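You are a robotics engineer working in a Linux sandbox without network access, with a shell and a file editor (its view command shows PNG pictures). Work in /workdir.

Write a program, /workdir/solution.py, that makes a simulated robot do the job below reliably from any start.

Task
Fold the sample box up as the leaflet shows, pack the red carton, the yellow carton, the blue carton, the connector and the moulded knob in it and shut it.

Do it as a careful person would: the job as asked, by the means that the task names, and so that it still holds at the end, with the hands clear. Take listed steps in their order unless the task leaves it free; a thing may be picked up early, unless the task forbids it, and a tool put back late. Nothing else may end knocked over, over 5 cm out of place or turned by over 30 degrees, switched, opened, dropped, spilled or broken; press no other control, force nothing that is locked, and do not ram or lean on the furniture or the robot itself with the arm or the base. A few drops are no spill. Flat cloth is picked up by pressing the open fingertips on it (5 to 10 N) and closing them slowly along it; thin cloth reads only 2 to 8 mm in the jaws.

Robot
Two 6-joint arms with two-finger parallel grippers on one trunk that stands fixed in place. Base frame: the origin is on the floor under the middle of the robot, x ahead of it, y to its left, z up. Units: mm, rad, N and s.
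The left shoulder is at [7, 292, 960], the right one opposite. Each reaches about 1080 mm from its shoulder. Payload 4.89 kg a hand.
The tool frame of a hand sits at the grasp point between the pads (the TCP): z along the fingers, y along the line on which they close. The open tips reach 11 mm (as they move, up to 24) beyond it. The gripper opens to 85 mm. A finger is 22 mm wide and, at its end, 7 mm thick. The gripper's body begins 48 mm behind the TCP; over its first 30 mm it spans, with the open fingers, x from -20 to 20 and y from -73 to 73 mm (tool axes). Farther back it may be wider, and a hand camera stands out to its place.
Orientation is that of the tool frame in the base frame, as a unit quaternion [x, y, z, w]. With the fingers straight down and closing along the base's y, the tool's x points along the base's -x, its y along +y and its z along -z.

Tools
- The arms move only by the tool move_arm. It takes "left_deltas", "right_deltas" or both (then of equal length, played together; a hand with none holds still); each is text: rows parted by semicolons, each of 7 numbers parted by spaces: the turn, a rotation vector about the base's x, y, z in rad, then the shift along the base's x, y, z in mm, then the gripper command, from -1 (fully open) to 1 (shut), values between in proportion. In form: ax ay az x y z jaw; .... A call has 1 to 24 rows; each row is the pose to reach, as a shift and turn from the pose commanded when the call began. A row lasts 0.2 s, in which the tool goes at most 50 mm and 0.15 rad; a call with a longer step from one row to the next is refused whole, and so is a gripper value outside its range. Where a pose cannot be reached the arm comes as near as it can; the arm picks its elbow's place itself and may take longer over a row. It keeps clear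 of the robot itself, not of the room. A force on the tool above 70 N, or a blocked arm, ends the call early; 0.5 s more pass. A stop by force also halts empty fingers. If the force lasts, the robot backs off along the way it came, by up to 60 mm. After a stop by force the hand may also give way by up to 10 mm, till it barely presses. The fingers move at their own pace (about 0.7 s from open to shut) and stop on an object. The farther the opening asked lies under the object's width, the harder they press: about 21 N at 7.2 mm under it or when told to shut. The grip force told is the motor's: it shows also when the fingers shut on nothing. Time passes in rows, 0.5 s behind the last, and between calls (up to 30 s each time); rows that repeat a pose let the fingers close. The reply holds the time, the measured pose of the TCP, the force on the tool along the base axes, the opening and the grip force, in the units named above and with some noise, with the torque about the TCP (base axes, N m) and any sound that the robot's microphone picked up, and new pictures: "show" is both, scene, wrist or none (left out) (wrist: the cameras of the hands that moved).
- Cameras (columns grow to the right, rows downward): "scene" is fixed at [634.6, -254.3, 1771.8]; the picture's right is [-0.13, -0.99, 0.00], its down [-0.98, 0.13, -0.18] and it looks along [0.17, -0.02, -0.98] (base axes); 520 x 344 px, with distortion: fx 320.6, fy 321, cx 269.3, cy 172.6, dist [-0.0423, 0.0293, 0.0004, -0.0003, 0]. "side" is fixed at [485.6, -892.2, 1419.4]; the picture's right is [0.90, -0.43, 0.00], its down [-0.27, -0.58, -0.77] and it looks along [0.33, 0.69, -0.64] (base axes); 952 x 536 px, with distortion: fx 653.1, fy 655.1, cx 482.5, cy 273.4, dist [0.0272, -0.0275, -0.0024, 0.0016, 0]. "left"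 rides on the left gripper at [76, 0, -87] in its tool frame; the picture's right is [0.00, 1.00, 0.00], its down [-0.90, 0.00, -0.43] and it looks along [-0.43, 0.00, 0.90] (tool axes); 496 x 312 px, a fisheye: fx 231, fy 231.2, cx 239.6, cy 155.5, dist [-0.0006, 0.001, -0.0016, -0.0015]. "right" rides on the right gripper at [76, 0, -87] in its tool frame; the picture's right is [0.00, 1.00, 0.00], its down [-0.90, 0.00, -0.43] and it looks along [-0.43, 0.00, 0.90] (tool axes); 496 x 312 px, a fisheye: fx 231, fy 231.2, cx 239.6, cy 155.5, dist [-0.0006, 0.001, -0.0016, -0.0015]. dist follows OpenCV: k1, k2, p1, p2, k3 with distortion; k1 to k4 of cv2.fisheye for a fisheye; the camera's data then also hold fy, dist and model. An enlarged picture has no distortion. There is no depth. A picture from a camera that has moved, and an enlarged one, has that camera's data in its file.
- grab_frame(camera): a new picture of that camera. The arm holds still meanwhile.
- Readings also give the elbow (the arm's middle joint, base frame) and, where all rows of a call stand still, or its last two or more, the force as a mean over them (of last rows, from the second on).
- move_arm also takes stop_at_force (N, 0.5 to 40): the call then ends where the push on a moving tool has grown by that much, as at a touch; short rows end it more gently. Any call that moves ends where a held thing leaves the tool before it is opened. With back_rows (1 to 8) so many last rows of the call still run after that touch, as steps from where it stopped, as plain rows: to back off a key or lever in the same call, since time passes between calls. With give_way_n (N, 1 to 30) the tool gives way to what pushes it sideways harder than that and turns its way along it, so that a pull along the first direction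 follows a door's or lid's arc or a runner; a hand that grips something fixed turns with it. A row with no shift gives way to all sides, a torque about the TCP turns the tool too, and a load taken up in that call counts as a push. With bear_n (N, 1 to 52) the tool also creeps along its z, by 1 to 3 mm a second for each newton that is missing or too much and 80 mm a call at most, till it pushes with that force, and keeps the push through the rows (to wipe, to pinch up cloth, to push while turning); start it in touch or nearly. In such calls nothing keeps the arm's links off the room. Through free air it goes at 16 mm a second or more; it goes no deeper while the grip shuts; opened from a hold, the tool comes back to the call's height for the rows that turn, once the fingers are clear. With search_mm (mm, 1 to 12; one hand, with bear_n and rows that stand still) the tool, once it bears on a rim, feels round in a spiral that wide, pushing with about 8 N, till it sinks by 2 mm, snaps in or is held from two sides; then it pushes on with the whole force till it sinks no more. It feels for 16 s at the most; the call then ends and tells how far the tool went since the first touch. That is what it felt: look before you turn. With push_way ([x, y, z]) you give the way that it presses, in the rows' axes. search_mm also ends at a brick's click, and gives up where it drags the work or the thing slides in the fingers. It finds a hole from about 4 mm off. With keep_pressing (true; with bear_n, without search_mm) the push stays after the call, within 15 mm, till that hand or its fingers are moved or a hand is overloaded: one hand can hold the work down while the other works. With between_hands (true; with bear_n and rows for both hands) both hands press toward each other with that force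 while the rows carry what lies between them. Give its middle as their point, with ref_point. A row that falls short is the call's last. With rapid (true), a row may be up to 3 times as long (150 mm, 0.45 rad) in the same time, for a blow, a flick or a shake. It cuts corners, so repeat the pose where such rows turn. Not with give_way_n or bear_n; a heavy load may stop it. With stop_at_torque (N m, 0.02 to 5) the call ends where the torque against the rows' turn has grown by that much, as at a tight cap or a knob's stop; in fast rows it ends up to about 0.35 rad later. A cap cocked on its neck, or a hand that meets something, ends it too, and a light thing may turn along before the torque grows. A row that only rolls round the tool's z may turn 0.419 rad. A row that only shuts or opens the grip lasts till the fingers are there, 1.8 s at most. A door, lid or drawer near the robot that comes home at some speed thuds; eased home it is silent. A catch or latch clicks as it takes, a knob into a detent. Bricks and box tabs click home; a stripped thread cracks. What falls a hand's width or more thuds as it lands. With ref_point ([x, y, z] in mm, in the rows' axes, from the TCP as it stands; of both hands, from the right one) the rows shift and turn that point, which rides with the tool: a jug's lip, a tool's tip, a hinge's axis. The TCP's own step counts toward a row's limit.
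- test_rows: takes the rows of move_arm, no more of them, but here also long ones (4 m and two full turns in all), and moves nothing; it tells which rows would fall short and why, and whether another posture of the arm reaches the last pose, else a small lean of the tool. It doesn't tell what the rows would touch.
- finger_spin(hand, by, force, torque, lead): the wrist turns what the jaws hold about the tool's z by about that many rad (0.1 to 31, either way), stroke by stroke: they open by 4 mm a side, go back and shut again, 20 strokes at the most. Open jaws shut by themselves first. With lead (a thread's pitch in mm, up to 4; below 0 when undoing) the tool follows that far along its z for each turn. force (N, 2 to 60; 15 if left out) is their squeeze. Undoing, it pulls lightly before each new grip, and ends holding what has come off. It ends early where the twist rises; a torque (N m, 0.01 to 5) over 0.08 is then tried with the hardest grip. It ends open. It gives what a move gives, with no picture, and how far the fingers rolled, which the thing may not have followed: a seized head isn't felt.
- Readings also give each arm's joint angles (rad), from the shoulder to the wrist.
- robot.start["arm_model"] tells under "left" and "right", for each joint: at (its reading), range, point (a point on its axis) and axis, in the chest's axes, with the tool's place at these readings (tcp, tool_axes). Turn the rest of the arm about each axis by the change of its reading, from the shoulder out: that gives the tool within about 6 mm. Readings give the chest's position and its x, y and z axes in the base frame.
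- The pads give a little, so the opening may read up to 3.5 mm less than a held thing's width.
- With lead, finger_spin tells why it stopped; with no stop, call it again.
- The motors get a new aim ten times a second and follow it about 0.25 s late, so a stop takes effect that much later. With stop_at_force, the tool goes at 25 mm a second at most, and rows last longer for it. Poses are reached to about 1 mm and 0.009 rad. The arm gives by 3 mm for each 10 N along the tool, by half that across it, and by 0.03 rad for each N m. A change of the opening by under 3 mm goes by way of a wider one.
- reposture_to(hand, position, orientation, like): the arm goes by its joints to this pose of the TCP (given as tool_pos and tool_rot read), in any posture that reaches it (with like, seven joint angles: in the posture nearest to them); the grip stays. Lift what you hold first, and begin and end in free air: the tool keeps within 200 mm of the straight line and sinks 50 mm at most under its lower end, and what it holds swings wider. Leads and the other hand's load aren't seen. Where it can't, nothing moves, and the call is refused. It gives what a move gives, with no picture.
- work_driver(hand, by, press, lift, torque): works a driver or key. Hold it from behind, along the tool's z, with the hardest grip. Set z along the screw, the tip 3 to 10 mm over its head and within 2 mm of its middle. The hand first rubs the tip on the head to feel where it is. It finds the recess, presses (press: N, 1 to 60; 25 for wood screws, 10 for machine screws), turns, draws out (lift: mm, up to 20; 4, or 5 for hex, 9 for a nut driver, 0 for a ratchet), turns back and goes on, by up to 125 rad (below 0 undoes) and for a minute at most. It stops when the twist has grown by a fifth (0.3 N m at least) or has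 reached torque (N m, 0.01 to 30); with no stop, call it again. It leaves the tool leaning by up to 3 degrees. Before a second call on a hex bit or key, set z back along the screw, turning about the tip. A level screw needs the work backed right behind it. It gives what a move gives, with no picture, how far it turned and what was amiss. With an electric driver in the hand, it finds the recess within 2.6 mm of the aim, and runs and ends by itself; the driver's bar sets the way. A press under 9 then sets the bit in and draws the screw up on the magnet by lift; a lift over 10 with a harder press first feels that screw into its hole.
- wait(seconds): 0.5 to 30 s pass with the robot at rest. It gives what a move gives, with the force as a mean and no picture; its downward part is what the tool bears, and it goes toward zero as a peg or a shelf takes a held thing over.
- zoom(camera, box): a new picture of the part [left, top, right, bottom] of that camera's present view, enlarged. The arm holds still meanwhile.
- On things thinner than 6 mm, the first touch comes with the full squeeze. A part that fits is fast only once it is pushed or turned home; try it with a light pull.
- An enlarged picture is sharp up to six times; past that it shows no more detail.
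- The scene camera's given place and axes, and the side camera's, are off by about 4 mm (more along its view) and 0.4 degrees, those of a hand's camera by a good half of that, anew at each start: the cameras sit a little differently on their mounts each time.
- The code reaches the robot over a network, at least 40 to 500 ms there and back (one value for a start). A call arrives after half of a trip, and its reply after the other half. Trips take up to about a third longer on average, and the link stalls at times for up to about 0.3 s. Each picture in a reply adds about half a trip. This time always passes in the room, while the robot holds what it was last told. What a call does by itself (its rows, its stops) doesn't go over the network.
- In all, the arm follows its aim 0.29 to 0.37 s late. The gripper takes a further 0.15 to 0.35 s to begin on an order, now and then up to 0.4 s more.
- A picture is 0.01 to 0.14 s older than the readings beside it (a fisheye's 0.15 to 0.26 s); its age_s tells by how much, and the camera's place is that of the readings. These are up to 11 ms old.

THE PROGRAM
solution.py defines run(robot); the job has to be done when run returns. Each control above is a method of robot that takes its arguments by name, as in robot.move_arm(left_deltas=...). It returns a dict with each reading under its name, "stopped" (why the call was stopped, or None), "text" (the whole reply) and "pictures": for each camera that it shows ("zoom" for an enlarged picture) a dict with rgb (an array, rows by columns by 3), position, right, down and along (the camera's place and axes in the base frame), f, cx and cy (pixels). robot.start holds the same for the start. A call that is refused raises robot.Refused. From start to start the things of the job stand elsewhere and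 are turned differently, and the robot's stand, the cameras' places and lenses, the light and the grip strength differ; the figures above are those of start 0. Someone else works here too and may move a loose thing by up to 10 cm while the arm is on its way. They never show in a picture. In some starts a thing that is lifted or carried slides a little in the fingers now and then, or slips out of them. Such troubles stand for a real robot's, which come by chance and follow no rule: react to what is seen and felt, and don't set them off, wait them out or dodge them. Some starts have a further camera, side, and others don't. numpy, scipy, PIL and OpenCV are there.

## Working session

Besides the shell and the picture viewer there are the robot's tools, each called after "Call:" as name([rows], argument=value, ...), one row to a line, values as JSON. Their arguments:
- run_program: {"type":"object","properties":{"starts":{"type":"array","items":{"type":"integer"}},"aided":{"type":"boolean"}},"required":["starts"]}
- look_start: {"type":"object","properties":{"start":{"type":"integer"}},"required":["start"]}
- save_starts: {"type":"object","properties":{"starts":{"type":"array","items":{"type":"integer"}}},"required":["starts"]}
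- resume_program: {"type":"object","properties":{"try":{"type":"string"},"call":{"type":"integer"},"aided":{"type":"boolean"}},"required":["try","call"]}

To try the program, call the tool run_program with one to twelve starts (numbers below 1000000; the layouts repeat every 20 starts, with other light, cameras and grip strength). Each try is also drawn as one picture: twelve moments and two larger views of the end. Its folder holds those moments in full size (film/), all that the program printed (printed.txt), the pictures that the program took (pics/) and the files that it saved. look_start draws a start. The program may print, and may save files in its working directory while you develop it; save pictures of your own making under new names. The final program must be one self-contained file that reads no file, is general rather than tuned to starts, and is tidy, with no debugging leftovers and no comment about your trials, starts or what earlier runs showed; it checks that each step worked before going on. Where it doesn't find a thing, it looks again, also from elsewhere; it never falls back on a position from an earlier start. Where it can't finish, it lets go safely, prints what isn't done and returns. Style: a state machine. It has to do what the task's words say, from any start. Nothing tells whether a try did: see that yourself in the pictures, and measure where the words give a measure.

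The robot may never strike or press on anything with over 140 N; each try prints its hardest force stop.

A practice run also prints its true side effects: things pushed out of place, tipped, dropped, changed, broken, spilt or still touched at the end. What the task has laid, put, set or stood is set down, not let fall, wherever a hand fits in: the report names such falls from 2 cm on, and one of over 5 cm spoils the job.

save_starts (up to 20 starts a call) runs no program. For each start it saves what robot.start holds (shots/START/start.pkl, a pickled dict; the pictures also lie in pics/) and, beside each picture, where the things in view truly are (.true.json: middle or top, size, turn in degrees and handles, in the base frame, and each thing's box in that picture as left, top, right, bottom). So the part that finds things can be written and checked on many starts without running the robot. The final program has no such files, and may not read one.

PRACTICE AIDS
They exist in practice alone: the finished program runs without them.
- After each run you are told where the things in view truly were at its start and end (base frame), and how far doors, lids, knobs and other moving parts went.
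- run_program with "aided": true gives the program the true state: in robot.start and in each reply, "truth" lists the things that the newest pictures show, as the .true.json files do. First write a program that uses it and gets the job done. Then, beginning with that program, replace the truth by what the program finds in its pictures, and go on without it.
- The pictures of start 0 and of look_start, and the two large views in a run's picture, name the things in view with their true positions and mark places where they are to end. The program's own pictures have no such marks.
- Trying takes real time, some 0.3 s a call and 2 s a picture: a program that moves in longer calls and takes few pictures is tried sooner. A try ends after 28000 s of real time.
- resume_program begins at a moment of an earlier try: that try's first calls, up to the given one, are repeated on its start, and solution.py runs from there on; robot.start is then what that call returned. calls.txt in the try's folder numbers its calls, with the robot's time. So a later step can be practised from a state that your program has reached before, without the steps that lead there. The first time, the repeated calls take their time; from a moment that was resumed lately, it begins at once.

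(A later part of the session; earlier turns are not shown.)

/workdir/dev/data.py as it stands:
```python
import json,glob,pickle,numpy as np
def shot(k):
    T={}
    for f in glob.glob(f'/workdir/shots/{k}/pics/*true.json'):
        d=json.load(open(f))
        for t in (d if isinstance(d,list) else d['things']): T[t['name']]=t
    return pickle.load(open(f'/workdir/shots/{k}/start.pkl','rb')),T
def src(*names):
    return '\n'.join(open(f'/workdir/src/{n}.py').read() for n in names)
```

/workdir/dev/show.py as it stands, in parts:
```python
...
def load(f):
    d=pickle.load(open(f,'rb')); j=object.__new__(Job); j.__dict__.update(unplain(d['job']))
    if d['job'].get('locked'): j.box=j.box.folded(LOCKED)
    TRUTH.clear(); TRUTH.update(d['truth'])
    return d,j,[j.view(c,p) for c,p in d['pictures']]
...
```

```bash
cd /workdir && cat src/vision.py src/paths.py
```

```text
# ---------------------------------------------------------------- seeing

class View:
    """A picture with its camera. Colours are relative to the table's; mount corrects the camera's given pose."""

    def __init__(self, camera, picture, mount, table_points):
        self.camera, self.picture = camera, picture
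        self.remount(mount)
        rgb = picture['rgb'].astype(np.float32) + 1
        self.size = np.array(rgb.shape[1::-1])
        self.colour = rgb / self.table_colour(rgb, table_points)
        self.brightness = self.colour.max(2)
        red, green, blue = self.colour.transpose(2, 0, 1)
        self.brown = red - blue
        self.card = np.clip(np.minimum(self.brown, 4 * (red - green) + 0.1) / (self.brightness + 0.1) / 0.25, 0, 1)
        self.evidence = (2 * self.card - 1) * (self.brightness > 0.25)

    def remount(self, mount):
        given = np.array([self.picture[k] for k in ('right', 'down', 'along')], float)
        self.position = self.picture['position'] + mount[:3] @ given
        self.axes = Rotation.from_rotvec(np.radians(mount[3:])).as_matrix() @ given

    def table_colour(self, rgb, table_points):
        pixels = self.pixels(table_points)
        pixels = pixels[self.shows(pixels)].astype(int)
        colours = rgb[pixels[:, 1], pixels[:, 0]] if len(pixels) > 30 else rgb[::4, ::4].reshape(-1, 3)
        colours = colours[colours[:, 1] > 0.7 * np.percentile(colours[:, 1], 90)]
        warmth = np.log(colours[:, 0] / colours[:, 2])
        return np.median(colours[warmth < np.percentile(warmth, 15) + 0.15], 0)

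    def pixels(self, points):
        x, y, z = np.moveaxis((np.asarray(points, float) - self.position) @ self.axes.T, -1, 0)
        lens, k = self.picture, self.picture.get('dist', np.zeros(5))
        if lens.get('model') == 'fisheye':
            r = np.hypot(x, y) + 1e-9
            angle = np.minimum(np.arctan2(r, z), 1.5)
            scale = angle * np.polyval([*k[3::-1], 1], angle ** 2) / r
            a, b = x * scale, y * scale
        else:
            a, b = np.clip(x / np.maximum(z, 1), -2, 2), np.clip(y / np.maximum(z, 1), -2, 2)
            r2 = a * a + b * b
            scale = np.polyval([k[4], k[1], k[0], 1], r2)
            a, b = (a * scale + 2 * k[2] * a * b + k[3] * (r2 + 2 * a * a),
                    b * scale + 2 * k[3] * a * b + k[2] * (r2 + 2 * b * b))
        return np.stack([lens['f'] * a + lens['cx'], lens.get('fy', lens['f']) * b + lens['cy']], -1)

    def shows(self, pixels, margin=2):
        return ((pixels >= margin) & (pixels <= self.size - 1 - margin)).all(-1)

    def onto_table(self, points, height):
        """Where the lines of sight through these points meet the table top."""
        rays = points - self.position
        return self.position + rays * ((height - self.position[2]) / rays[..., 2:])

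    def silhouette(self, box):
        mask = np.zeros(self.size[::-1], np.uint8)
        for offset in (-CARD / 2, CARD / 2):
            for outline in box.outlines(offset).values():
                ends = np.roll(outline, -1, 0)
                points = (outline[:, None] + (ends - outline)[:, None] * np.arange(6)[:, None] / 6).reshape(-1, 3)
                cv2.fillPoly(mask, [np.round(self.pixels(points) * 16).astype(np.int32)], 1, shift=4)
        return mask.astype(np.float32)

    def response(self, name):
        """How much each pixel looks like the named thing, from 0 to 1."""
        red, green, blue = self.colour.transpose(2, 0, 1)
        if 'knob' in name:
            around = cv2.morphologyEx(self.brightness, cv2.MORPH_CLOSE, np.ones((65, 65), np.uint8))
            grey = np.clip(2 - 6 * (self.brightness - self.colour.min(2)) / (self.brightness + 0.25), 0, 1)
            dark = np.clip((0.85 - self.brightness / around) / 0.4, 0, 1) * grey
            # The fingers are dark too, but belong to far larger patches.
            patches = ndimage.label((dark > 0.75) | (self.brightness < 0.2))[0]
            large = (np.bincount(patches.ravel()) > 4000)[patches] & (patches > 0)
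            return dark * ~ndimage.binary_dilation(large, iterations=4)
        amount = {'red carton': np.minimum(red - green, red + blue - 2 * green),
                  'yellow carton': np.minimum(green - blue - 1.8 * (red - green), red - blue),
                  'blue carton': np.minimum(blue - green, red + blue - 2 * green),
                  'connector': green - np.maximum(red, blue)}[name]
        return np.clip(amount / (self.brightness + 0.15) / 0.25, 0, 1)


def sample(image, pixels):
    values = ndimage.map_coordinates(image, [pixels[..., 1].ravel(), pixels[..., 0].ravel()], order=1)
    return values.reshape(pixels.shape[:-1])


def grid(frame, us, vs, z=0.0):
    """Points of a frame; rows go with v, columns with u."""
    u, v = np.meshgrid(us, vs)
    return frame.origin + np.stack([u, v, np.full(u.shape, z)], -1) @ frame.R.T


def search_box(view, box, span):
    """The pose near the given one at which the box's silhouette best matches the card in the view."""
    cell, half = 5.0, 60
    steps = np.arange(-half - int(span / cell), half + int(span / cell) + 1) * cell
    seen = sample(view.card, view.pixels(grid(Frame(box.origin, 0), steps, steps))).astype(np.float32)
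    best = (-1.0, box)
    for yaw in np.arange(0, 360, 4.0):
        mask = np.zeros((2 * half + 1,) * 2, np.uint8)
        for outline in Box(box.origin, yaw, box.folds).outlines().values():
            cells = (view.onto_table(outline, box.origin[2]) - box.origin)[:, :2] / cell + half
            cv2.fillPoly(mask, [np.round(cells).astype(np.int32)], 1)
        band = cv2.dilate(mask, np.ones((9, 9), np.uint8)) - mask
        template = (mask / mask.sum() - band / band.sum()).astype(np.float32)
        _, score, _, (column, row) = cv2.minMaxLoc(cv2.matchTemplate(seen, template, cv2.TM_CCORR))
        if score > best[0]:
            best = (score, Box(box.origin + [steps[column + half], steps[row + half], 0], yaw, box.folds))
    return best


def rim_points():
    """Points along the panels' outlines: their panel, their flat place and the outward direction there."""
    owners, places, outward = [], [], []
    for index, (_, _, _, outline) in enumerate(PANELS.values()):
        outline = np.array(outline, float)
        sense = np.sign(cv2.contourArea(outline.astype(np.float32), True))
        for a, b in zip(outline, np.roll(outline, -1, 0)):
            count = int(np.linalg.norm(b - a) / 6)
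            for k in range(count):
                owners.append(index)
                places.append([*(a + (b - a) * (k + 1) / (count + 1)), 0])
                outward.append(unit([b[1] - a[1], a[0] - b[0], 0]) * sense)
    return np.array(owners), np.array(places), np.array(outward)


RIM_OWNERS, RIM_PLACES, RIM_OUTWARD = rim_points()


def placed_rim(box, chosen, places):
    turns, shifts = (np.array(x)[RIM_OWNERS[chosen]] for x in zip(*box.placements().values()))
    return np.einsum('nij,nj->ni', turns, places) + shifts


class EdgeMatch:
    """The points of the box's rim that a view should show against the background, and where it does show them."""

    def __init__(self, view, box, reach):
        self.view, every = view, np.arange(len(RIM_OWNERS))
        at = lambda shift: view.pixels(placed_rim(box, every, RIM_PLACES + shift))
        middle = at(0)
        along = at(np.cross(UP, RIM_OUTWARD)) - middle
        normal = along[:, ::-1] * [1, -1] / np.linalg.norm(along, axis=1, keepdims=True)
        mask = view.silhouette(box)
        thickness = np.abs(((at(UP * CARD) - middle) * normal).sum(1))
        beyond = lambda sign: sum(sample(mask, middle + sign * normal * (thickness[:, None] / 2 + d)) for d in (2, 4))
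        normal *= np.where(beyond(1) > beyond(-1), -1, 1)[:, None]
        free = (beyond(1) < 0.3) & (beyond(-1) > 1.7) & view.shows(middle, reach + 3)

        # The card's face ends at its nearer rim; its cut edge, where seen, is darker and counts in part.
        world = placed_rim(box, every, RIM_PLACES)
        near = np.sign(((placed_rim(box, every, RIM_PLACES + UP) - world) * (view.position - world)).sum(1))
        cut_seen = ((at(UP * near[:, None]) - middle) * normal).sum(1) < 0
        places = RIM_PLACES + UP * (near * CARD * np.where(cut_seen, 0.5 - CUT_SHARE, 0.5))[:, None]
        expected = view.pixels(placed_rim(box, every, places))

        offsets = np.arange(-reach - 3, reach + 3.01, 0.5)
        line = expected[:, None] + normal[:, None] * offsets[:, None]
        drop = -ndimage.gaussian_filter1d(sample(view.brown, line), 1.6, axis=1, order=1, mode='nearest')
        card, light = sample(view.card, line), sample(view.brightness, line)
        plausible = (card[:, :-12] > 0.5) & (card[:, 12:] < 0.4) & (light[:, 12:] > 0.25)
        peak = np.argmax(drop[:, 6:-6] * plausible / (1 + (offsets[6:-6] / reach) ** 2), 1)
        before, top, after = (drop[every, peak + k] for k in (5, 6, 7))
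        found = free & plausible[every, peak] & (top > 0.012) & (top >= before) & (top >= after)
        shift = offsets[peak + 6] + 0.25 * (before - after) / np.minimum(before - 2 * top + after, -1e-9)

        hidden = ((sample(view.brightness, expected + 3 * normal) < 0.25)
                  | (sample(view.brightness, expected - 3 * normal) < 0.4))
        self.expected = np.flatnonzero(free & ~hidden | found)
        self.chosen, self.places, self.normal = every[found], places[found], normal[found]
        self.seen = (expected + normal * shift[:, None])[found]
        self.spread = np.hypot(0.35, 0.25 * thickness * cut_seen)[found]

    def errors(self, box):
        """The distance of each edge found from the model's, in units of its uncertainty."""
        pixels = self.view.pixels(placed_rim(box, self.chosen, self.places))
        return ((pixels - self.seen) * self.normal).sum(1) / self.spread


CUT_SHARE = 0.3


def fit_box(views, box, loose=None, mounts=None, height=0.01, reaches=(14, 7, 4, 3)):
    """Fits the box's pose and its loose creases (name: uncertainty) to the edges in the views, and with mounts also
    the cameras' poses. Returns the box and the share of its rim that is where it should be."""
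    loose, cameras, start = loose or {}, sorted({v.camera for v in views}) if mounts else [], box
    spreads = np.array([50, 50, 30, height, *loose.values(),
                        *np.ravel([MOUNT_SPREAD[c] for c in cameras])])

    def apply(values):
        x, y, yaw, z, *rest = values * spreads
        for camera, mount in zip(cameras, np.reshape(rest[len(loose):], (-1, 6))):
            mounts[camera] = mount
            for view in views:
                if view.camera == camera:
                    view.remount(mount)
        return Box(start.origin + [x, y, z], start.yaw + yaw,
                   start.folds | {name: start.folds[name] + change for name, change in zip(loose, rest)})

    def errors(values, matches):
        trial = apply(values)
        return np.concatenate([m.errors(trial) for m in matches])

    values = np.zeros(len(spreads))
    for reach in reaches:
        matches = [EdgeMatch(view, apply(values), reach) for view in views]
        for scale in (2.0 * reach, reach, 0.5 * reach):
            now = errors(values, matches)
            slopes = np.array([errors(values + step, matches) - now for step in np.eye(len(values)) * 1e-4]).T / 1e-4
            weights = 0.25 / (1 + (now / scale) ** 2) ** 2
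            values = values - np.linalg.solve(slopes.T * weights @ slopes + np.eye(len(values)),
                                              slopes.T @ (weights * now) + values)
    agreeing = (np.abs(errors(values, matches)) < 3).sum()
    return apply(values), agreeing / max(40, sum(len(m.expected) for m in matches))


MOUNT_SPREAD = {'left': (2, 2, 3, 0.25, 0.25, 0.25), 'right': (2, 2, 3, 0.25, 0.25, 0.25),
                'scene': (4, 4, 6, 0.4, 0.4, 0.4)}


def edge_strength(view, frame, us, vs):
    """For each v, how much darker it gets across the line along u, going toward smaller v."""
    pixels = view.pixels(grid(frame, us, vs))
    light = ndimage.gaussian_filter1d(np.log(sample(view.colour[..., 1], pixels) + 0.1), 1, axis=0, order=1)
    clear = ndimage.minimum_filter1d(view.shows(pixels), 9, axis=0) & (ndimage.maximum_filter1d(sample(view.card, pixels), 7, axis=0) < 0.5)
    return (np.clip(light, -0.04, 0.04) * clear).sum(1) / np.maximum(clear.sum(1), len(us) / 2) / 0.04


def find_edge(views, frame, turns, us, vs):
    """The table edge that runs most nearly along the frame's u, as a frame on it whose v points onto the table."""
    strength = np.array([sum(edge_strength(view, Frame(frame.origin, frame.yaw + t), us, vs) for view in views)
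                         for t in turns]) / len(views)
    row, column = np.unravel_index(np.argmax(strength), strength.shape)
    weights = np.clip(strength - 0.8 * strength.max(), 0, None)
    weights *= (lambda labels: labels == labels[row, column])(ndimage.label(weights > 0)[0])
    turned = Frame(frame.origin, frame.yaw + weights.sum(1) @ turns / weights.sum())
    return strength.max(), Frame(turned.point(0, weights.sum(0) @ vs / weights.sum()), turned.yaw)


def find_side(view, edge, sign):
    """How far the table reaches along its front edge, to the right (sign 1) or left (sign -1)."""
    distances = np.arange(-650, -140, 3.0)
    strength = edge_strength(view, Frame(edge.point(0, 200), edge.yaw + 90 * sign), np.arange(-180, 181, 6.0),
                             distances)
    strong = np.flatnonzero(strength > max(0.45, 0.6 * strength.max()))
    return -sign * distances[strong[-1] if len(strong) else 0]


def outline_score(view, response, thing, offsets):
    """How well the thing's outline, shifted by each offset, lies on the edge of the response."""
    hull = cv2.convexHull(view.pixels(thing.corners()).astype(np.float32))[:, 0]
    sides = np.roll(hull, -1, 0) - hull
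    lengths = np.linalg.norm(sides, axis=1)
    run = (np.arange(40) + 0.5) / 40 * lengths.sum()
    side = np.searchsorted(np.cumsum(lengths), run)
    points = hull[side] + sides[side] * (1 - (np.cumsum(lengths)[side] - run) / lengths[side])[:, None]
    normals = sides[side][:, ::-1] * [1, -1] / lengths[side, None]
    middle = thing.point(0, 0, thing.size[2] / 2)
    points = points + (view.pixels(middle + offsets) - view.pixels(middle))[:, None]
    gap = max(1.0, lengths.sum() / 130)
    return np.clip(sample(response, points - gap * normals) - sample(response, points + gap * normals), 0, 1).mean(1)


def fit_thing(view, guess, span):
    """The best pose of a thing near the guess, lying on any of its faces, and how well it fits."""
    response, (a, b, c) = view.response(guess.name), SIZES[guess.name]
    best = (-1.0, guess)
    for size, trust in [((a, b, c), 1.0)] + ([] if b < c + 2 or guess.round else [((a, c, b), 0.9), ((b, c, a), 0.9)]):
        thing, step, turns = Thing(guess.name, guess.origin, guess.yaw, size), span / 6, np.arange(-90, 90, 15.0)
        for count in (6, 3, 3):
            offsets = grid(Frame((0, 0, 0), 0), *[np.arange(-count, count + 1) * step] * 2).reshape(-1, 3)
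            turns = turns[:1] * 0 if guess.round else turns
            scores = np.array([outline_score(view, response, thing.at(Frame(thing.origin, thing.yaw + t)), offsets)
                               for t in turns])
            row, column = np.unravel_index(np.argmax(scores), scores.shape)
            thing = thing.at(Frame(thing.origin + offsets[column], thing.yaw + turns[row]))
            step, turns = step / 2.5, np.arange(-3, 4) * (turns[-1] - turns[0]) / max(len(turns) - 1, 1) / 3
        best = max(best, (scores.max() * trust, thing), key=lambda x: x[0])
    return best


def search_thing(view, name, places):
    """The best match for the named thing among a grid of places on the table."""
    pixels = view.pixels(places + UP * 10)
    seen = sample(view.response(name), pixels)
    blobs = ndimage.gaussian_filter(seen, 3.5) - ndimage.gaussian_filter(seen, 7)
    peaks = np.argwhere((blobs == ndimage.maximum_filter(blobs, 11)) & (blobs > 0.01))
    peaks = sorted(peaks, key=lambda p: -blobs[p[0], p[1]])[:4]
    return max([fit_thing(view, Thing(name, places[row, column], 0), 15) for row, column in peaks],
               key=lambda x: x[0], default=(0.0, None))


def cover(views, box):
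    """The pixels of card within the box's silhouettes, less those of anything else that is not dark."""
    return sum(float((view.silhouette(box) * view.evidence).sum()) for view in views)


def nudged(box, step):
    """The box, shifted by about this much in each direction and turned either way."""
    turned = [box.yaw + sign * step / 2.5 for sign in (1, -1)]
    return ([box.at(Frame(box.origin + step * level(box.yaw + way), box.yaw)) for way in range(0, 360, 45)]
            + [box.at(Frame(box.point(0, 40) - 40 * level(yaw + 90), yaw)) for yaw in turned])


def slide_box(views, box):
    """Slides the box to where its silhouettes cover the most card."""
    for step in (24, 12, 6):
        for _ in range(8):
            best = max([box] + nudged(box, step), key=lambda trial: cover(views, trial))
            if best is box:
                break
            box = best
    return box


def has_moved(views, box):
    return max(cover(views, trial) for trial in nudged(box, 12)) > cover(views, box) + 300


def fold_seen(views, box, name):
    """The angle of a crease at which the box's silhouettes cover the most card."""
    return max([box.folds[name], *np.arange(0, 121, 10.0)],
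               key=lambda angle: cover(views, box.folded({name: angle})) - 1.5 * abs(angle - box.folds[name]))


def read_box(views, box, unsure):
    """The box as the views show it, given its likely pose and the creases whose angles are in doubt."""
    def refined(box):
        box = fit_box(views, box, reaches=(14, 7))[0]
        for name in unsure * (2 if 'lid' in unsure else 1):
            box = box.folded({name: fold_seen(views, box, name)})
        loose = {name: 8 if name in unsure else 2 for name, angle in box.folds.items()
                 if angle > 2 and not (box.locked and name in LOCKED)}
        return fit_box(views, box, loose, reaches=(7, 4, 3))

    found = refined(box)
    return found if found[1] > 0.45 else max(found, refined(slide_box(views, box)), key=lambda fit: fit[1])

# ---------------------------------------------------------------- paths on the box
# s is +1 or -1: the side of the box, along its u, from which a hand works.

def touching(pose, box, panel, place, gap=0.0):
    """The pose, shifted so that its fingers touch the panel from outside at this place of the flat blank."""
    R, t = box.placements()[panel]
    outline = np.array(PANELS[panel][3])
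    fingers = pose.fingers() @ R
    flat = fingers[:, :2] + place
    over = ((flat >= outline.min(0) - 1) & (flat <= outline.max(0) + 1)).all(1)
    return pose.but(tip=R @ [*place, -CARD / 2 - fingers[over, 2].max() - gap] + t)


def sweep_path(box, panel, along, top, facing):
    """A leaning finger's way in under an overhanging flap, round with it up to the angle top, and off it again."""
    parent, crease, run, outline = PANELS[panel]
    out, length = box.placements()[parent][0] @ [*run, 0], np.max((np.array(outline) - crease) @ run)
    finger = Pose(box.origin, facing, out * 40)

    def at(angle):
        radius = length - np.interp(angle, [0, 45, 130], [4, 11, 12])
        place = np.add(crease, np.multiply(run, radius)) + along * np.abs(run[::-1])
        return touching(finger, box.folded({panel: angle}), panel, place)

    arc = [at(a) for a in np.linspace(0, top, int(top / 10) + 1)]
    outside = arc[0].shifted(out * 18 - UP * 4)
    return outside.shifted(UP * 50), [outside, arc[0].shifted(-UP * 4)] + arc, arc[::-3][1:4]


def ear_path(box, s, end, lean):
    """An upright finger's way round with an ear, and back off it."""
    ear, finger = ('ear', s, end), Pose(box.origin, heading(box.way(s, 0)), lean)

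    def at(angle, gap=0.0):
        pose = touching(finger, box.folded({('side', s): 86, ear: angle}), ear, (103 * s, 90.7 * end), gap)
        return pose.but(tip=[*pose.tip[:2], box.origin[2] + 18])

    return [at(0, 14)] + [at(a) for a in np.linspace(0, 155, 11)] + [at(a) for a in (125, 100, 75)]


def front_path(box, s):
    """A finger's way in under the front wall, up with it, and over with the inner wall."""
    out, facing = box.way(0, -1), heading(box.way(s, 0))
    at = lambda folds, lean, v: touching(Pose(box.origin, facing, out * lean), box.folded(folds), 'inner', (30 * s, v))
    rise = [at({'front': a, 'top': 0, 'inner': 0}, 45 - a / 6, np.interp(a, [0, 45], [-142, -140]))
            for a in np.linspace(0, 90, 11)]
    roll = [at({'front': 90, 'top': a, 'inner': 0}, np.interp(a, [0, 70], [30, 0]), -140) for a in range(10, 91, 10)]
    outside = rise[0].shifted(out * 30 - UP * 4)
    return outside.shifted(UP * 50), [outside, rise[0].shifted(-UP * 4)] + rise, roll


def front_pinch(box, s, angle, slack=0.0):
    """Upright jaws with one pad behind the front wall and one tip on the inner wall, turned over by this angle."""
    out, z = np.array([-6.7, 42.5]) + 28 * planar(90 + angle) - CARD / 2 * planar(180 + angle)
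    width = CARD / 2 + slack - out
    return Pose(box.point(30 * s, -64 - out - width / 2, z), heading(box.way(s, 0)), width=width)


def regrip_path(box, s):
    """Open jaws' way round a front wall that has been rolled over before, and up with it."""
    return [straddle(box, s, rear, front, along=30 * s)
            for rear, front in (((-116, 24), (-64, 72)), ((-67, 26), (-15, 72)), ((-67, 30), (-16, 52)))]


def back_path(box, s, first):
    """A finger's way under the overhanging lid, first at this v, and up with it close to the back wall."""
    out = box.way(s * np.cos(np.radians(30)), np.sin(np.radians(30)))
    return [touching(Pose(box.origin, heading(out), out * np.interp(a, [40, 90], [62, 50])),
                     box.folded({'back': a}), 'lid', (60 * s, np.interp(a, [0, 22, 50, 90], [first, first, 120, 116])))
            for a in np.linspace(box.folds['back'], 93, 14)]


def lid_ridge(back, lid):
    """Where the tuck's crease is, as (v, z)."""
    return np.array([64, CARD / 2]) + 41 * planar(back) + 118 * planar(back + lid)


def straddle(box, s, rear, front, aside=0.0, along=0.0):
    """Jaws whose tips are at these two places (v, z) over the box."""
    span = np.subtract(front, rear)
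    tilt = wrap(180 - heading(span), 180)
    R = turn(box.way(1, 0), -tilt) @ turn(box.way(0, 1), s * aside) @ Pose(box.origin, heading(box.way(s, 0))).R
    middle = rear + span / 2 + 11 * np.sin(np.radians(aside)) * planar(90 - tilt)
    return Pose.from_axes(box.point(along, *middle), R, np.linalg.norm(span))


def lid_push(box, s, way):
    """Open jaws round the tuck, the rear pad pushing the lid from behind till it slopes this way."""
    back = min(90, box.folds['back'] + 0.92 * (way - box.lid_slope))
    below, lean = np.interp(way, [57, 99, 120], [14, 18, 30]), np.interp(way, [71, 85, 109, 120], [15, 18, 32, 35])
    off = CARD / 2 + below * np.tan(np.radians(max(0, 90 - way - lean)))
    rear = lid_ridge(back, way - back) - below * planar(way) + off * planar(way - 90)
    return straddle(box, s, rear, rear + 60 * planar(180 - lean), 8)


def lid_cradle(box, s, lid, tuck, on_lid, on_tuck, aside=0.0):
    """Jaws with one tip on the lid and one on the tuck, at these distances from the crease between them."""
    ridge, way = lid_ridge(90, lid), 90 + lid
    return straddle(box, s, ridge - on_lid * planar(way) + CARD / 2 * planar(way - 90),
                    ridge + on_tuck * planar(way + tuck) + CARD / 2 * planar(way + tuck - 90), aside)


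def wall_pinch(box, s, z, width, asked=None):
    """Jaws round the front wall that lean out over a side, clear of the lid's way."""
    return Pose(box.point(49 * s, -60, z), heading(box.way(s, 0)), box.way(45 * s, 0), width, asked)


def route(start, goal, spin, lead=1.0):
    """Frames from start to goal; with lead under 1 the turn comes early, over 1 late."""
    a, b = start.point(0, 40), goal.point(0, 40)
    steps = max(2, int(max(apart(a, b) / 20, abs(spin) / 8)) + 1)
    yaws = [(k / steps, start.yaw + spin * (k / steps) ** lead) for k in range(steps + 1)]
    return [Frame(a + (b - a) * k - 40 * level(yaw + 90), yaw) for k, yaw in yaws]
```

```bash
cd /workdir && cat dev/hooks.py dev/ed.py b.sh lg.sh dev/t_plan.py; ls runs | tail -15
```

```text
# ---- development only
import pickle,time,traceback
np.set_printoptions(precision=1,suppress=True,linewidth=220)
LOG=open('log.txt','w')
def log(*a):
    print(*a,file=LOG); LOG.flush()
TRUTH={}; COUNT=[0]; JOB=[None]; SHOT=[0]
OPT=globals().get('OPT',{})
def note(r):
    for t in r.get('truth') or []: TRUTH[t['name']]=dict(t,call=COUNT[0])
SHORT={('side',-1):('left side','Ls'),('side',1):('right side','Rs'),('ear',-1,-1):('left front ear','LF'),('ear',1,-1):('right front ear','RF'),('ear',-1,1):('left back ear','LB'),('ear',1,1):('right back ear','RB'),'front':('front wall','fw'),'top':('wall top','wt'),'inner':('inner wall','iw'),'back':('back wall','bw'),'lid':('lid','lid'),'tuck':('lid flap','tk'),('wing',-1):('left lid wing','Lw'),('wing',1):('right lid wing','Rw')}
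def true_box():
    t=TRUTH.get('sample box')
    if not t: return None
    f={k:TRUTH['sample box '+n]['now'] for k,(n,_) in SHORT.items() if 'sample box '+n in TRUTH}
    B=Box([*t['centre'][:2],740],t['yaw'],f)
    if 'sample box lid' in TRUTH:
        q=B.local(TRUTH['sample box lid']['pivot']); B.folds['back']=np.degrees(np.arctan2(q[2]-1.5,q[1]-64))*(TRUTH['sample box lid']['call']>=t['call'])
    return B
def angles(B): return ' '.join('%s%.0f'%(v[1],B.folds[k]) for k,v in SHORT.items() if abs(B.folds[k])>2)
_call=Arms.call
def _logged(s,name,**k):
    r=_call(s,name,**k); COUNT[0]+=1; note(r)
    if 't' in r:
        hs=[h for h in HANDS if h+'_deltas' in k] or HANDS
        extra=[l for l in r['text'].split('\n') if not l.startswith(('t:','left_','right_','chest','left joints','right joints','stopped in','truth'))]
        B=true_box()
        log(COUNT[0],name[:4],'t',r['t'],*[f"{h[0]} p{s.pose(h,min(85,s.width(h))).tip} F{np.array(s.reading[h+'_wrist_force'])} w{s.width(h)} q6 {np.degrees(s.reading[h+'_joint angles'][6]):.0f}" for h in hs],(r['stopped'] or '')[:150],*[e[:200] for e in extra],'|',angles(B) if B else '')
    return r
Arms.call=_logged
def dump(kind,views,**more):
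    SHOT[0]+=1
    pickle.dump(dict(kind=kind,call=COUNT[0],pictures=[(v.camera,v.picture) for v in views],truth=dict(TRUTH),job=state_of(JOB[0]),**more),open('v%03d_%s.pkl'%(SHOT[0],kind),'wb'))
def plain(x):
    if isinstance(x,(Frame,Pose)): return ('@',type(x).__name__,{k:plain(v) for k,v in vars(x).items()})
    if type(x) is dict: return {k:plain(v) for k,v in x.items()}
    return x
def unplain(x):
    if isinstance(x,tuple) and len(x)==3 and isinstance(x[0],str) and x[0]=='@':
        o=object.__new__(globals()[x[1]]); o.__dict__.update({k:unplain(v) for k,v in x[2].items()}); return o
    if type(x) is dict: return {k:unplain(v) for k,v in x.items()}
    return x
def state_of(j): return {k:plain(v) for k,v in vars(j).items() if k not in('arms','scene')}
def box_error(B):
    T=true_box()
    return 'err %s %.1f z%.1f | seen %s | true %s'%(T.local(B.origin)[:2],wrap(B.yaw-T.yaw),B.origin[2],angles(B),angles(T)) if T else 'at %s %.1f | seen %s'%(B.origin,B.yaw,angles(B))
_read_box=read_box
def read_box(views,box,unsure):
    dump('look',views); t0=time.process_time()
    B,q=_read_box(views,box,unsure); T=true_box()
    log('##',COUNT[0],'look v%d q%.2f'%(SHOT[0],q),box_error(B),'cpu%.1f'%(time.process_time()-t0))
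    if OPT.get('help') and T:
        if apart(T.origin,B.origin)>3 or abs(wrap(T.yaw-B.yaw))>1.5: B=B.at(Frame([*T.origin[:2],B.origin[2]],T.yaw)); log('## HELP pose')
        bad={k:T.folds[k] for k in SHORT if abs(T.folds[k]-B.folds[k])>20 and not(B.locked and k in LOCKED) and abs(T.folds[k])<170 and TRUTH.get('sample box '+SHORT[k][0] if k!='back' else 'sample box lid',{}).get('call',-9)>=COUNT[0]-1}
        if bad: B=B.folded(bad); log('## HELP folds',bad)
        q=1
    return B,q
_has_moved=has_moved
def has_moved(views,box):
    dump('guard',views); T=true_box(); g=max(cover(views,t) for t in nudged(box,12))-cover(views,box)
    r=_has_moved(views,box)
    log('##',COUNT[0],'guard v%d gain %.0f'%(SHOT[0],g),'MOVED' if r else 'ok','true shift',box.local(T.origin)[:2] if T else '')
    return r
_find_edge=find_edge
def find_edge(*a):
    q,E=_find_edge(*a); log('## edge q%.2f'%q,E.origin[:2],'%.1f'%E.yaw); return q,E
_fit_box=fit_box
def fit_box(views,box,loose=None,mounts=None,**k):
    if mounts: dump('calib',views)
    B,q=_fit_box(views,box,loose,mounts,**k)
    if mounts:
        log('## calib q%.2f'%q,box_error(B),{c:np.round(m,2).tolist() for c,m in mounts.items()})
        if OPT.get('help'): q=1
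    return B,q
def thing_error(t):
    T=TRUTH.get(t.name)
    return '%s %s size %s '%(t.name,t.origin,t.size)+('err %s %.0f tilt %s'%((t.origin-T['centre'])[:2],0 if t.round else wrap(t.yaw-T['yaw'],180),T['tilt']) if T else '')
_search_thing=search_thing; _fit_thing=fit_thing; DEPTH=[0]
def helped(q,t,name):
    T=TRUTH.get(name)
    if OPT.get('help') and T and (t is None or q<0.3 or apart(t.origin,T['centre'])>5 or t.size!=SIZES[name] or (not t.round and abs(wrap(t.yaw-T['yaw'],180))>10)):
        log('## HELP thing'); return 1,Thing(name,[*T['centre'][:2],T['foot_top_z'][0]],T['yaw'])
    return q,t
def search_thing(view,name,places):
    dump('search',[view],name=name,places=places[::max(1,len(places)-1),::max(1,places.shape[1]-1)]); DEPTH[0]+=1
    q,t=_search_thing(view,name,places); DEPTH[0]-=1
    log('##',COUNT[0],'search v%d %s q%.2f'%(SHOT[0],view.camera,q),thing_error(t) if t else name+' none')
    return helped(q,t,name)
def fit_thing(view,guess,span):
    q,t=_fit_thing(view,guess,span)
    if DEPTH[0]: return q,t
    dump('fit',[view],guess=plain(guess)); log('##',COUNT[0],'fit v%d q%.2f'%(SHOT[0],q),thing_error(t))
    return helped(q,t,guess.name)
class Halt(Exception): pass
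def wrap_state(name):
    f=getattr(Job,name)
    def g(s):
        if name==OPT.get('until'): raise Halt()
        JOB[0]=s; pickle.dump((name,state_of(s),{h:vars(p) for h,p in s.arms.aim.items()}),open('s%03d_%s.pkl'%(COUNT[0],name),'wb'))
        log('## ---- call',COUNT[0],'t%.0f'%s.arms.reading['t'],name,*(['edge',s.edge.origin,'%.1f'%s.edge.yaw,s.ends] if name in('calibrate','make_room') else []))
        try:
            if OPT.get('scene') and name!=OPT.get('was') and name not in('find','calibrate','make_room'):
                v=s.overview(); dump('scene',[v]); q,B=search_box(v,s.box,200); log('## scene q%.2f'%q,box_error(B)[:30])
            OPT['was']=name
            return f(s)
        except Exception as e:
            log('## SETBACK',repr(e)[:300],[x.lineno for x in traceback.extract_tb(e.__traceback__)])
            if not isinstance(e,(Setback,s.arms.robot.Refused)): log(traceback.format_exc())
            OPT['setbacks']=OPT.get('setbacks',9)-1
            if OPT['setbacks']<0: raise Halt()
            raise
    setattr(Job,name,g)
for _n in STEPS: wrap_state(_n)
_run=run
def run(robot):
    note(robot.start)
    if 'resume' in OPT:
        name,st,aims=pickle.loads(OPT['resume']); COUNT[0]=OPT['call']
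        robot.start.setdefault('arm_model',{h:{'point':[(60,y,0)]} for h,y in(('left',420),('right',-420))})
        def init(s,robot):
            s.arms=Arms(robot); s.doubted=None; s.tries=Counter(); s.__dict__.update(unplain(st)); s.box=s.box.folded(LOCKED if st.get('locked') else {}); s.last_look=None
            for h in HANDS: s.arms.aim[h].width=aims[h]['width']; s.arms.aim[h].asked=aims[h]['asked']; s.arms.settle(h)
        Job.__init__=init; Job.find=lambda s:name
    try: _run(robot)
    except Halt: pass
    log('## end call',COUNT[0],'t%.0f'%JOB[0].arms.reading['t'])
def edit(p,*pairs):
    p='/workdir/'+p; s=open(p).read()
    for a,b in pairs:
        assert s.count(a)==1,(p,s.count(a),a[:70]); s=s.replace(a,b)
    open(p,'w').write(s)
def between(p,a,b,new):
    p='/workdir/'+p; s=open(p).read(); assert s.count(a)==1,(s.count(a),a); i=s.index(a); j=s.index(b,i+len(a)) if b else len(s)
    open(p,'w').write(s[:i]+new+s[j:])
#!/bin/bash
# ./b.sh "OPT dict" [state pickle to resume]
cd /workdir
python3 - "$1" "$2" > dev/opt.py <<'P'
import sys,os
print('OPT='+sys.argv[1])
if sys.argv[2]: print('OPT.update(call=%d,resume=%r)'%(int(os.path.basename(sys.argv[2])[1:4]),open(sys.argv[2],'rb').read()))
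P
./mk.sh src/motion.py src/model.py src/vision.py src/paths.py src/job.py dev/opt.py dev/hooks.py
#!/bin/bash
cd /workdir; for d in $(ls -d runs/*|tail -${1:-1}); do echo $d; python3 dev/brief.py $d/log.txt; done; date
import sys,time; sys.path.insert(0,'/workdir/dev')
from show import *
EDGE={0:(590,-251),1:(593,-204),3:(591,-206),4:(585,-300),5:(589,-192),6:(585,-199),7:(598,-194),8:(591,-194),9:(638,-251),10:(637,-241),11:(589,-199),12:(594,-237),13:(593,-196),14:(589,-198),15:(590,-196),16:(600,-204),17:(591,-211),18:(598,-193),19:(594,-244),2:(559,274)}
class R: pass
def job(k):
    s,T=shot(k); r=R(); r.start=s; j=Job(r); b=T['sample box']
    j.box=Box([*b['centre'][:2],740],b['yaw']); j.edge=Frame([*EDGE[k],740],-45 if k==2 else -90); j.ends=(-354,354)
    j.near,j.far=sorted(HANDS,key=lambda h:apart(j.arms.base[h],j.box.origin))
    j.things={n:Thing(n,[*T[n]['centre'][:2],740],T[n]['yaw']) for n in SIZES}
    return j
if __name__=='__main__':
  for k in range(20):
    j=job(k); c,frames,swept,blocking=min(map(j.plan_drag,np.arange(-204,204,10.)),key=lambda p:p[0])
    leans=[]
    for hand in HANDS:
        s=j.side(hand); p=j.arms.within_reach(hand,lambda lean:[Pose(f.point(106*s,84,11),heading(f.way(s,0)),lean) for f in frames],j.arms.homeward(hand,j.box.origin),40)
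        leans.append('%.0f/%.0f roll %.0f..%.0f'%(np.linalg.norm(p[0].lean),j.arms.stretch(hand,[p[0].shifted(UP*45)]),j.arms.roll(hand,p[0]),j.arms.roll(hand,p[-1])))
    print(k,'cost %.0f'%c,frames[-1].origin[:2],'along %.0f'%j.edge.local(frames[-1].origin)[0],blocking,leans)
041_start15
041_start19
042_start102
042_start103
042_start105
042_start11
042_start12
042_start13
042_start16
042_start17
042_start18
042_start19
042_start8
042_start9
043_start102
```

```bash
cd /workdir && cat dev/show.py dev/t_things.py dev/brief.py; grep -v '^ *$' runs/042_start102/log.txt | cut -c1-260 | head -70
```

```text
import sys,pickle,glob; sys.path.insert(0,'/workdir/dev')
from data import *
exec(src('motion','model','vision','paths','job'))
def unplain(x):
    if isinstance(x,tuple) and len(x)==3 and isinstance(x[0],str) and x[0]=='@':
        o=object.__new__(globals()[x[1]]); o.__dict__.update({k:unplain(v) for k,v in x[2].items()}); return o
    if isinstance(x,dict): return {k:unplain(v) for k,v in x.items()}
    return x
h=open('/workdir/dev/hooks.py').read()
exec(h[h.index('SHORT='):h.index('_call=Arms')]); exec(h[h.index('def box_error'):h.index('_read_box=')])
np.set_printoptions(precision=1,suppress=True,linewidth=220)
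TRUTH={}
def load(f):
    d=pickle.load(open(f,'rb')); j=object.__new__(Job); j.__dict__.update(unplain(d['job']))
    if d['job'].get('locked'): j.box=j.box.folded(LOCKED)
    TRUTH.clear(); TRUTH.update(d['truth'])
    return d,j,[j.view(c,p) for c,p in d['pictures']]
def draw(v,box=None,things=(),scale=2,match=True):
    im=cv2.resize(v.picture['rgb'],None,fx=scale,fy=scale,interpolation=cv2.INTER_CUBIC).copy()
    P=lambda q:tuple(np.round((np.array(q)+0.5)*scale-0.5).astype(int))
    if box is not None:
        for q in v.pixels(placed_rim(box,slice(None),RIM_PLACES)): cv2.circle(im,P(q),1,(0,80,255),-1)
        if match:
            m=EdgeMatch(v,box,3); e=m.errors(box)
            for q,x in zip(m.seen,e): cv2.circle(im,P(q),1,(0,255,0) if abs(x)<3 else (255,0,0),-1)
    for t in things:
        for q in v.pixels(t.corners()): cv2.circle(im,P(q),1,(255,0,255),-1)
    return im
def sheet(ims,name,cols=2):
    H=max(i.shape[0] for i in ims); W=max(i.shape[1] for i in ims); rows=-(-len(ims)//cols)
    out=np.zeros((H*rows,W*cols,3),np.uint8)
    for k,i in enumerate(ims): out[k//cols*H:k//cols*H+i.shape[0],k%cols*W:k%cols*W+i.shape[1]]=i
    cv2.imwrite('/workdir/pics/'+name,out[...,::-1])
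if __name__=='__main__':
    ims=[]
    for a in sys.argv[2:]:
        d,j,vs=load(glob.glob('/workdir/runs/%s/v%03d_*.pkl'%(sys.argv[1],int(a)))[0])
        B=j.box
        if d['kind']=='look': B,q=read_box(vs,j.box,j.unsure); print(a,q,box_error(B))
        ims+=[draw(v,B,list(j.things.values()),1.7) for v in vs]
    sheet(ims,'show.png')
import sys; sys.path.insert(0,'/workdir/dev')
from show import *
from collections import defaultdict
res=defaultdict(list); ims=[]
for f in sorted(glob.glob('/workdir/runs/%s*/v*_search.pkl'%sys.argv[1])+glob.glob('/workdir/runs/%s*/v*_fit.pkl'%sys.argv[1])):
    d=pickle.load(open(f,'rb')); name=d.get('name') or d['guess'][2]['name']
    if sys.argv[2] not in name: continue
    d,j,(v,)=load(f); T=TRUTH.get(name)
    if not T: continue
    if d['kind']=='search':
        c=d['places']; n=np.round([np.linalg.norm(c[0,-1]-c[0,0])/4,np.linalg.norm(c[-1,0]-c[0,0])/4]).astype(int)+1
        P=c[0,0]+np.linspace(0,1,n[0])[None,:,None]*(c[0,-1]-c[0,0])+np.linspace(0,1,n[1])[:,None,None]*(c[-1,0]-c[0,0])
        q,t=search_thing(v,name,P); kind=('wide '+('scene' if v.camera=='scene' else 'hand')) if n[0]>80 else 'near'
    else:
        g=unplain(d['guess']); q,t=fit_thing(v,g,8); kind='fit'
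    e=apart(t.origin,T['centre']) if t else 999
    inbox=clearance(j.box.outlines()['floor'],[T['centre']])<0
    res[kind+(' in' if inbox else '')].append('%.0f%s'%(q*100,'!%.0f(%s:%s)'%(e,f.split('start')[1].split('/')[0],f.split('/v')[1][:3]) if e>4 else ''))
    if len(sys.argv)>3 and kind in('near','fit') and (e>4 or q<0.35) and len(ims)<12:
        ims+=[draw(v,None,[t] if t else [],1),np.repeat((v.response(name)*255).astype(np.uint8)[...,None],3,2)]
for k,v in res.items(): print(k,' '.join(v))
if ims: sheet(ims,'show.png',4)
import sys,re
out=[]; last=None; qs=[]; errs=[]
def flush():
    global qs,errs
for l in open(sys.argv[1]):
    l=re.sub(r' +',' ',l.strip())
    m=re.match(r'## ---- call (\d+) t(\d+) (\w+)',l)
    if m: out.append(('\n' if m[3]!=last else ' ')+('%s@%s'%(m[3],m[1]) if m[3]!=last else '@'+m[1])); last=m[3]; continue
    m=re.match(r'## \d+ look v(\d+) q([\d.]+) (?:err \[ ?(\S+) (\S+) ?\] (\S+))?',l)
    if m:
        e=max(abs(float(m[3])),abs(float(m[4])),abs(float(m[5]))) if m[3] else 0
        out.append(' L%s'%m[2][1:]+('' if e<2.5 and float(m[2])>0.42 else '(v%s %s %s %s)'%(m[1],m[3],m[4],m[5]))); continue
    m=re.match(r'## \d+ guard v(\d+) gain (\S+) (\w+) true shift(.*)',l)
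    if m:
        if m[3]!='ok' or float(m[2])>0: out.append(' G(v%s %s %s%s)'%(m[1],m[2],m[3],m[4]))
        continue
    m=re.match(r'## \d+ (search|fit) v(\d+) (?:(\w+) )?q([\d.]+) (\w+)(.*)',l)
    if m:
        e=re.search(r'err \[ ?(\S+) (\S+) ?\] (\S+)',m[6]); bad=e and (max(abs(float(e[1])),abs(float(e[2])))>3 or abs(float(e[3]))>6)
        if last!='calibrate' and (bad or float(m[4])<0.35): out.append(' %s(v%s %s %s q%s %s)'%(m[1],m[2],m[3] or '',m[5],m[4],e[0] if e else ''))
        continue
    if l.startswith('## calib'): out.append(' '+l[9:].split(' z7')[0]); continue
    if l.startswith('##'):
        if not(last=='calibrate' and 'HELP thing' in l): out.append(' {'+l[3:160]+'}')
        continue
    m=re.search(r'(heard: [^|]*|stopped in row[^;|]*|(left|right) hand out of reach[^|]*|the \w+ \w+ leant[^|]*)',l)
    if m and 'as much as was asked' not in m[0]: out.append(' <%s %s>'%(l.split()[0],m[0][:130].strip()))
    elif not re.match(r'\d+ ',l): out.append('\n'+l)
    if re.match(r'\d+ ',l): tail=l.split('|')[-1]
print(''.join(out).strip(),'\n  ',tail)
## ---- call 0 t0 find
1 move t 2.7 l p[411.4 603.  971.5] F[ 0.2  0.1 -0.6] w85.3 q6 -47 r p[ 381.1 -115.7 1021.1] F[-0.1 -0.2 -0.3] w85.2 q6 26  | 
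## edge q1.00 [560.3 278.7] -45.0
3 move t 6.7 l p[650.5 368.2 783. ] F[ 0.5  0.3 -0.1] w0.0 q6 37  | 
4 move t 8.6 l p[650.4 368.  765. ] F[-0.6 -0.2 -0.4] w0.0 q6 37  | 
5 move t 10.6 l p[650.8 368.2 747.2] F[0.6 0.3 0.5] w0.0 q6 37  | 
6 move t 12.6 l p[651.1 368.3 742.7] F[-2.7 -0.5  7.4] w0.0 q6 37  | 
7 move t 13.8 l p[649.2 369.  808.8] F[-0.4  0.7  0.1] w0.0 q6 37  | 
## ---- call 7 t14 calibrate edge [561.  278.8 739.7] -45.0 (np.float64(-359.0), np.float64(350.0))
8 move t 18.0 l p[564.3 454.4 901.2] F[-0.6  0.2  0.3] w0.0 q6 31 r p[716.9 300.1 900.2] F[0.9 0.2 0.2] w0.0 q6 -1  | 
9 move t 21.7 l p[565.8 454.4 899.5] F[-0.2  0.   0.7] w0.0 q6 -44 r p[716.  302.  901.1] F[0.  0.  1.8] w0.0 q6 -75  | 
10 move t 25.5 l p[564.  454.7 900.3] F[-1.4  0.   0.2] w0.0 q6 -120 r p[717.5 302.2 898.7] F[ 0.2 -0.7 -0.3] w0.0 q6 -150  | 
11 move t 31.3 l p[412.4 602.6 970.1] F[-0.4  0.2 -0.1] w0.0 q6 -47 r p[ 418.9  -69.4 1009. ] F[-0.3 -0.2  0.7] w0.0 q6 6  | 
12 move t 33.3 l p[412.2 602.5 970.3] F[0.1 0.  0.2] w0.0 q6 -47 r p[ 378.9 -119.1 1022.2] F[-0.3  0.2  0.1] w0.0 q6 25  | 
## calib q0.79 err [-0.8  0.3] -0.2 z739.7 | seen  | true  {'left': [0.37, -1.91, -0.04, -0.01, 0.2, 0.04], 'right': [-0.62, 1.2, 1.08, -0.18, -0.15, -0.01], 'scene': [-0.91, -0.15, 3.52, 0.05, -0.33, -0.3]}
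## edge q0.50 [558.9 276.7] -45.3
## 13 search v2 scene q0.50 red carton [876.8 149.4 739.7] size (42, 30, 17) err [ 0.8 -0.6] -3 tilt 0
## 13 search v3 left q0.29 red carton [879.3 149.3 739.7] size (42, 30, 17) err [ 3.3 -0.7] 70 tilt 0
## HELP thing
## 13 search v4 right q0.07 red carton [393.  563.1 739.7] size (42, 30, 17) err [-483.   413.1] 19 tilt 0
## HELP thing
## 13 search v5 scene q0.29 yellow carton [916.4 306.4 739.7] size (42, 30, 17) err [0.4 1.4] 1 tilt 0
## HELP thing
## 13 search v6 left q0.21 yellow carton [910.7 304.1 739.7] size (42, 30, 17) err [-5.3 -0.9] -89 tilt 0
## HELP thing
## 13 search v7 right q0.44 yellow carton [917.6 305.4 739.7] size (42, 30, 17) err [1.6 0.4] -1 tilt 0
## 13 search v8 scene q0.31 blue carton [834.8 341.  739.7] size (42, 30, 17) err [-0.2  2. ] -1 tilt 0
## 13 search v9 left q0.16 blue carton [826.5 333.5 739.7] size (30, 17, 42) err [-8.5 -5.5] -56 tilt 0
## HELP thing
## 13 search v10 right q0.46 blue carton [836.  341.1 739.7] size (42, 30, 17) err [1.  2.1] -1 tilt 0
## 13 search v11 scene q0.52 connector [505.1 521.1 739.7] size (46, 18, 17) err [0.1 1.1] 0 tilt 0
## 13 search v12 left q0.53 connector [505.3 520.7 739.7] size (46, 18, 17) err [0.3 0.7] 0 tilt 0
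## 13 search v13 right q0.03 connector [477.4 569.8 739.7] size (46, 18, 17) err [-27.6  49.8] 75 tilt 0
## HELP thing
## 13 search v14 scene q0.94 moulded knob [566.2 614.4 739.7] size (32, 32, 16) err [1.2 1.4] 0 tilt 0
## 13 search v15 left q0.87 moulded knob [566.3 614.1 739.7] size (32, 32, 16) err [1.3 1.1] 0 tilt 0
## 13 search v16 right q0.26 moulded knob [932.4 277.  739.7] size (32, 32, 16) err [ 367.4 -336. ] 0 tilt 0
## HELP thing
## ---- call 13 t33 make_room edge [558.9 276.7 739.7] -45.3 (np.float64(-359.0), np.float64(350.0))
14 move t 43.4 l p[592.3 485.9 798.3] F[-0.5 -1.  -0.4] w0.0 q6 -47 r p[768.6 358.  824.7] F[ 0.  -1.2  0.5] w0.0 q6 -114  | 
15 move t 44.8 l p[592.4 485.8 798.2] F[0.1 0.  0.3] w0.0 q6 -46 r p[769.3 358.9 796.9] F[ 0.2  0.1 -0.4] w0.0 q6 -114  | 
## 15 guard v17 gain -3094 ok true shift [ 0.8 -0.2]
16 move t 46.4 l p[591.9 484.2 748.7] F[ 0.   0.  -0.3] w0.0 q6 -47 r p[765.4 358.6 749.7] F[ 0.3  0.9 -0.3] w0.0 q6 -114  | 
17 move t 48.4 l p[591.5 484.3 742.5] F[-4.  -0.6 21. ] w0.0 q6 -47 r p[766.2 358.9 744.6] F[-5.5 -6.9 19.9] w0.0 q6 -114  | 
18 move t 52.8 l p[543.9 420.2 742.5] F[ 2.6 -1.6 19.3] w0.0 q6 -66 r p[652.1 238.  744.6] F[ 5.   8.9 20.5] w0.0 q6 -92  | 
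19 move t 54.2 l p[541.1 418.7 832.7] F[ 0.3 -0.2 -0.9] w0.0 q6 -65 r p[649.1 234.6 830. ] F[ 0.4  0.2 -0.2] w0.0 q6 -92  | 
## ---- call 19 t54 sides
20 move t 59.4 l p[412.1 604.6 973.8] F[ 0.5 -0.1  0. ] w0.0 q6 -47 r p[ 379.8 -118.3 1022. ] F[-0.1  0.1  0. ] w0.0 q6 26  | 
## scene q0.92 err [1.7 2.2] 1.0 z739.7 | see
22 move t 64.6 l p[491.3 371.9 898.4] F[ 0.1 -0.9 -0.6] w0.0 q6 -37 r p[639.8 218.4 898.9] F[ 0.3 -0.3  0.5] w0.0 q6 -76  | 
## 22 look v19 q0.68 err [-0.6 -0.2] 0.0 z739.7 | seen  | true  cpu0.2
23 move t 68.4 l p[425.1 365.8 832.2] F[0.8 0.  0.6] w0.0 q6 -4 r p[598.1 291.  794.9] F[-0.2  0.1 -0.3] w0.0 q6 -8  left hand out of reach, approached as far as the arm can: row 13 (row 13: the arm would meet the robot's body; short by 15.0 mm and 0.0 rad) | 
## SETBACK Setback('a pose is out of reach') [1576, 1150, 1135, 946, 871, 241]
24 move t 69.9 r p[610.7 276.8 835.7] F[ 0.3  0.2 -0.4] w0.0 q6 -10  | 
25 move t 70.9 l p[425.2 365.8 851.2] F[-0.2  0.8  0.3] w0.0 q6 -4 r p[610.6 276.5 848.4] F[0.1 0.8 0.7] w0.0 q6 -10  | 
## ---- call 25 t71 sides
26 move t 74.7 l p[487.4 370.3 898.9] F[ 0.1  0.6 -0.6] w0.0 q6 -37 r p[639.3 216.  900. ] F[ 0.2  0.7 -0.2] w0.0 q6 -76  | 
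## 26 look v20 q0.73 err [-0.4 -0.3] 0.1 z739.7 | seen  | true  cpu0.2
27 move t 78.5 l p[428.4 366.2 823.8] F[-0.6  0.1  0.4] w0.0 q6 -4 r p[595.4 292.5 794.3] F[ 0.5  0.5 -0.2] w0.0 q6 -8  left hand out of reach, approached as far as the arm can: row 13 (row 13: the arm would meet the robot's body; short by 7.0 mm and 0.0 rad) 
## SETBACK Setback('a pose is out of reach') [1576, 1150, 1135, 946, 871, 241]
28 move t 80.0 r p[609.6 278.3 834.1] F[ 0.   0.9 -0.8] w0.0 q6 -10  | 
29 move t 81.0 l p[428.5 365.1 850. ] F[-0.3 -0.4  0.4] w0.0 q6 -3 r p[609.4 278.2 848.8] F[0.1 0.8 0. ] w0.0 q6 -10  | 
## ---- call 29 t81 sides
30 move t 84.8 l p[487.9 369.6 900.1] F[-0.9  0.3 -0.4] w0.0 q6 -36 r p[639.8 215.5 899.7] F[-0.3  1.  -0.4] w0.0 q6 -76  | 
## 30 look v21 q0.69 err [-0.6  0. ] 0.1 z739.7 | seen  | true  cpu0.2
31 move t 88.5 l p[429.  366.5 823.7] F[-0.6 -0.1 -0.9] w0.0 q6 -4 r p[596.7 292.7 792. ] F[0.1 0.  0.7] w0.0 q6 -8  left hand out of reach, approached as far as the arm can: row 13 (row 13: the arm would meet the robot's body; short by 4.0 mm and 0.0 rad) | 
## SETBACK Setback('a pose is out of reach') [1576, 1150, 1135, 946, 871, 241]
32 move t 90.1 r p[608.5 276.8 835.5] F[ 0.  -0.1  0. ] w0.0 q6 -9  | 
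33 move t 91.1 l p[427.5 366.7 849.9] F[-0.3 -0.2  0.8] w0.0 q6 -4 r p[608.  277.8 851. ] F[0.3 0.3 0.1] w0.0 q6 -9  | 
## ---- call 33 t91 sides
```

```bash
cd /workdir && ls shots/2 shots/2/pics runs/042_start102 runs/042_start102/film | head -70
```

```text
runs/042_start102:
calls.txt
film
film.png
log.txt
pics
printed.txt
s000_find.pkl
s007_calibrate.pkl
s013_make_room.pkl
s019_sides.pkl
s025_sides.pkl
s029_sides.pkl
s033_sides.pkl
s037_sides.pkl
solution.py
v001_calib.pkl
v002_search.pkl
v003_search.pkl
v004_search.pkl
v005_search.pkl
v006_search.pkl
v007_search.pkl
v008_search.pkl
v009_search.pkl
v010_search.pkl
v011_search.pkl
v012_search.pkl
v013_search.pkl
v014_search.pkl
v015_search.pkl
v016_search.pkl
v017_guard.pkl
v018_scene.pkl
v019_look.pkl
v020_look.pkl
v021_look.pkl
v022_look.pkl
v023_look.pkl

runs/042_start102/film:
00_0s.png
01_9s.png
02_14s.png
03_31s.png
04_43s.png
05_54s.png
06_59s.png
07_65s.png
08_78s.png
09_90s.png
10_99s.png
11_109s.png

shots/2:
pics
start.pkl

shots/2/pics:
000_left.json
000_left.png
000_left.true.json
000_right.json
000_right.png
000_right.true.json
000_scene.json
000_scene.png
000_scene.true.json
000_side.json
000_side.png
```

```bash
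cd /workdir && python3 -c "
import cv2,numpy as np
a=cv2.imread('shots/2/pics/000_side.png'); b=cv2.imread('shots/2/pics/000_scene.png'); b=cv2.resize(b,(810,536))
cv2.imwrite('pics/l2.png',np.hstack([a,b]))"; python3 -c "
import json
for k in (2,0):
  for c in ('scene','side'):
    try:
      for t in json.load(open('/workdir/shots/%d/pics/000_%s.true.json'%(k,c))): 
        if not t['name'].startswith('sample box '): print(k,c,{a:b for a,b in t.items() if a in('name','centre','size','yaw')})
    except Exception as e: print(e)
"
```

```text
string indices must be integers, not 'str'
string indices must be integers, not 'str'
string indices must be integers, not 'str'
string indices must be integers, not 'str'
```

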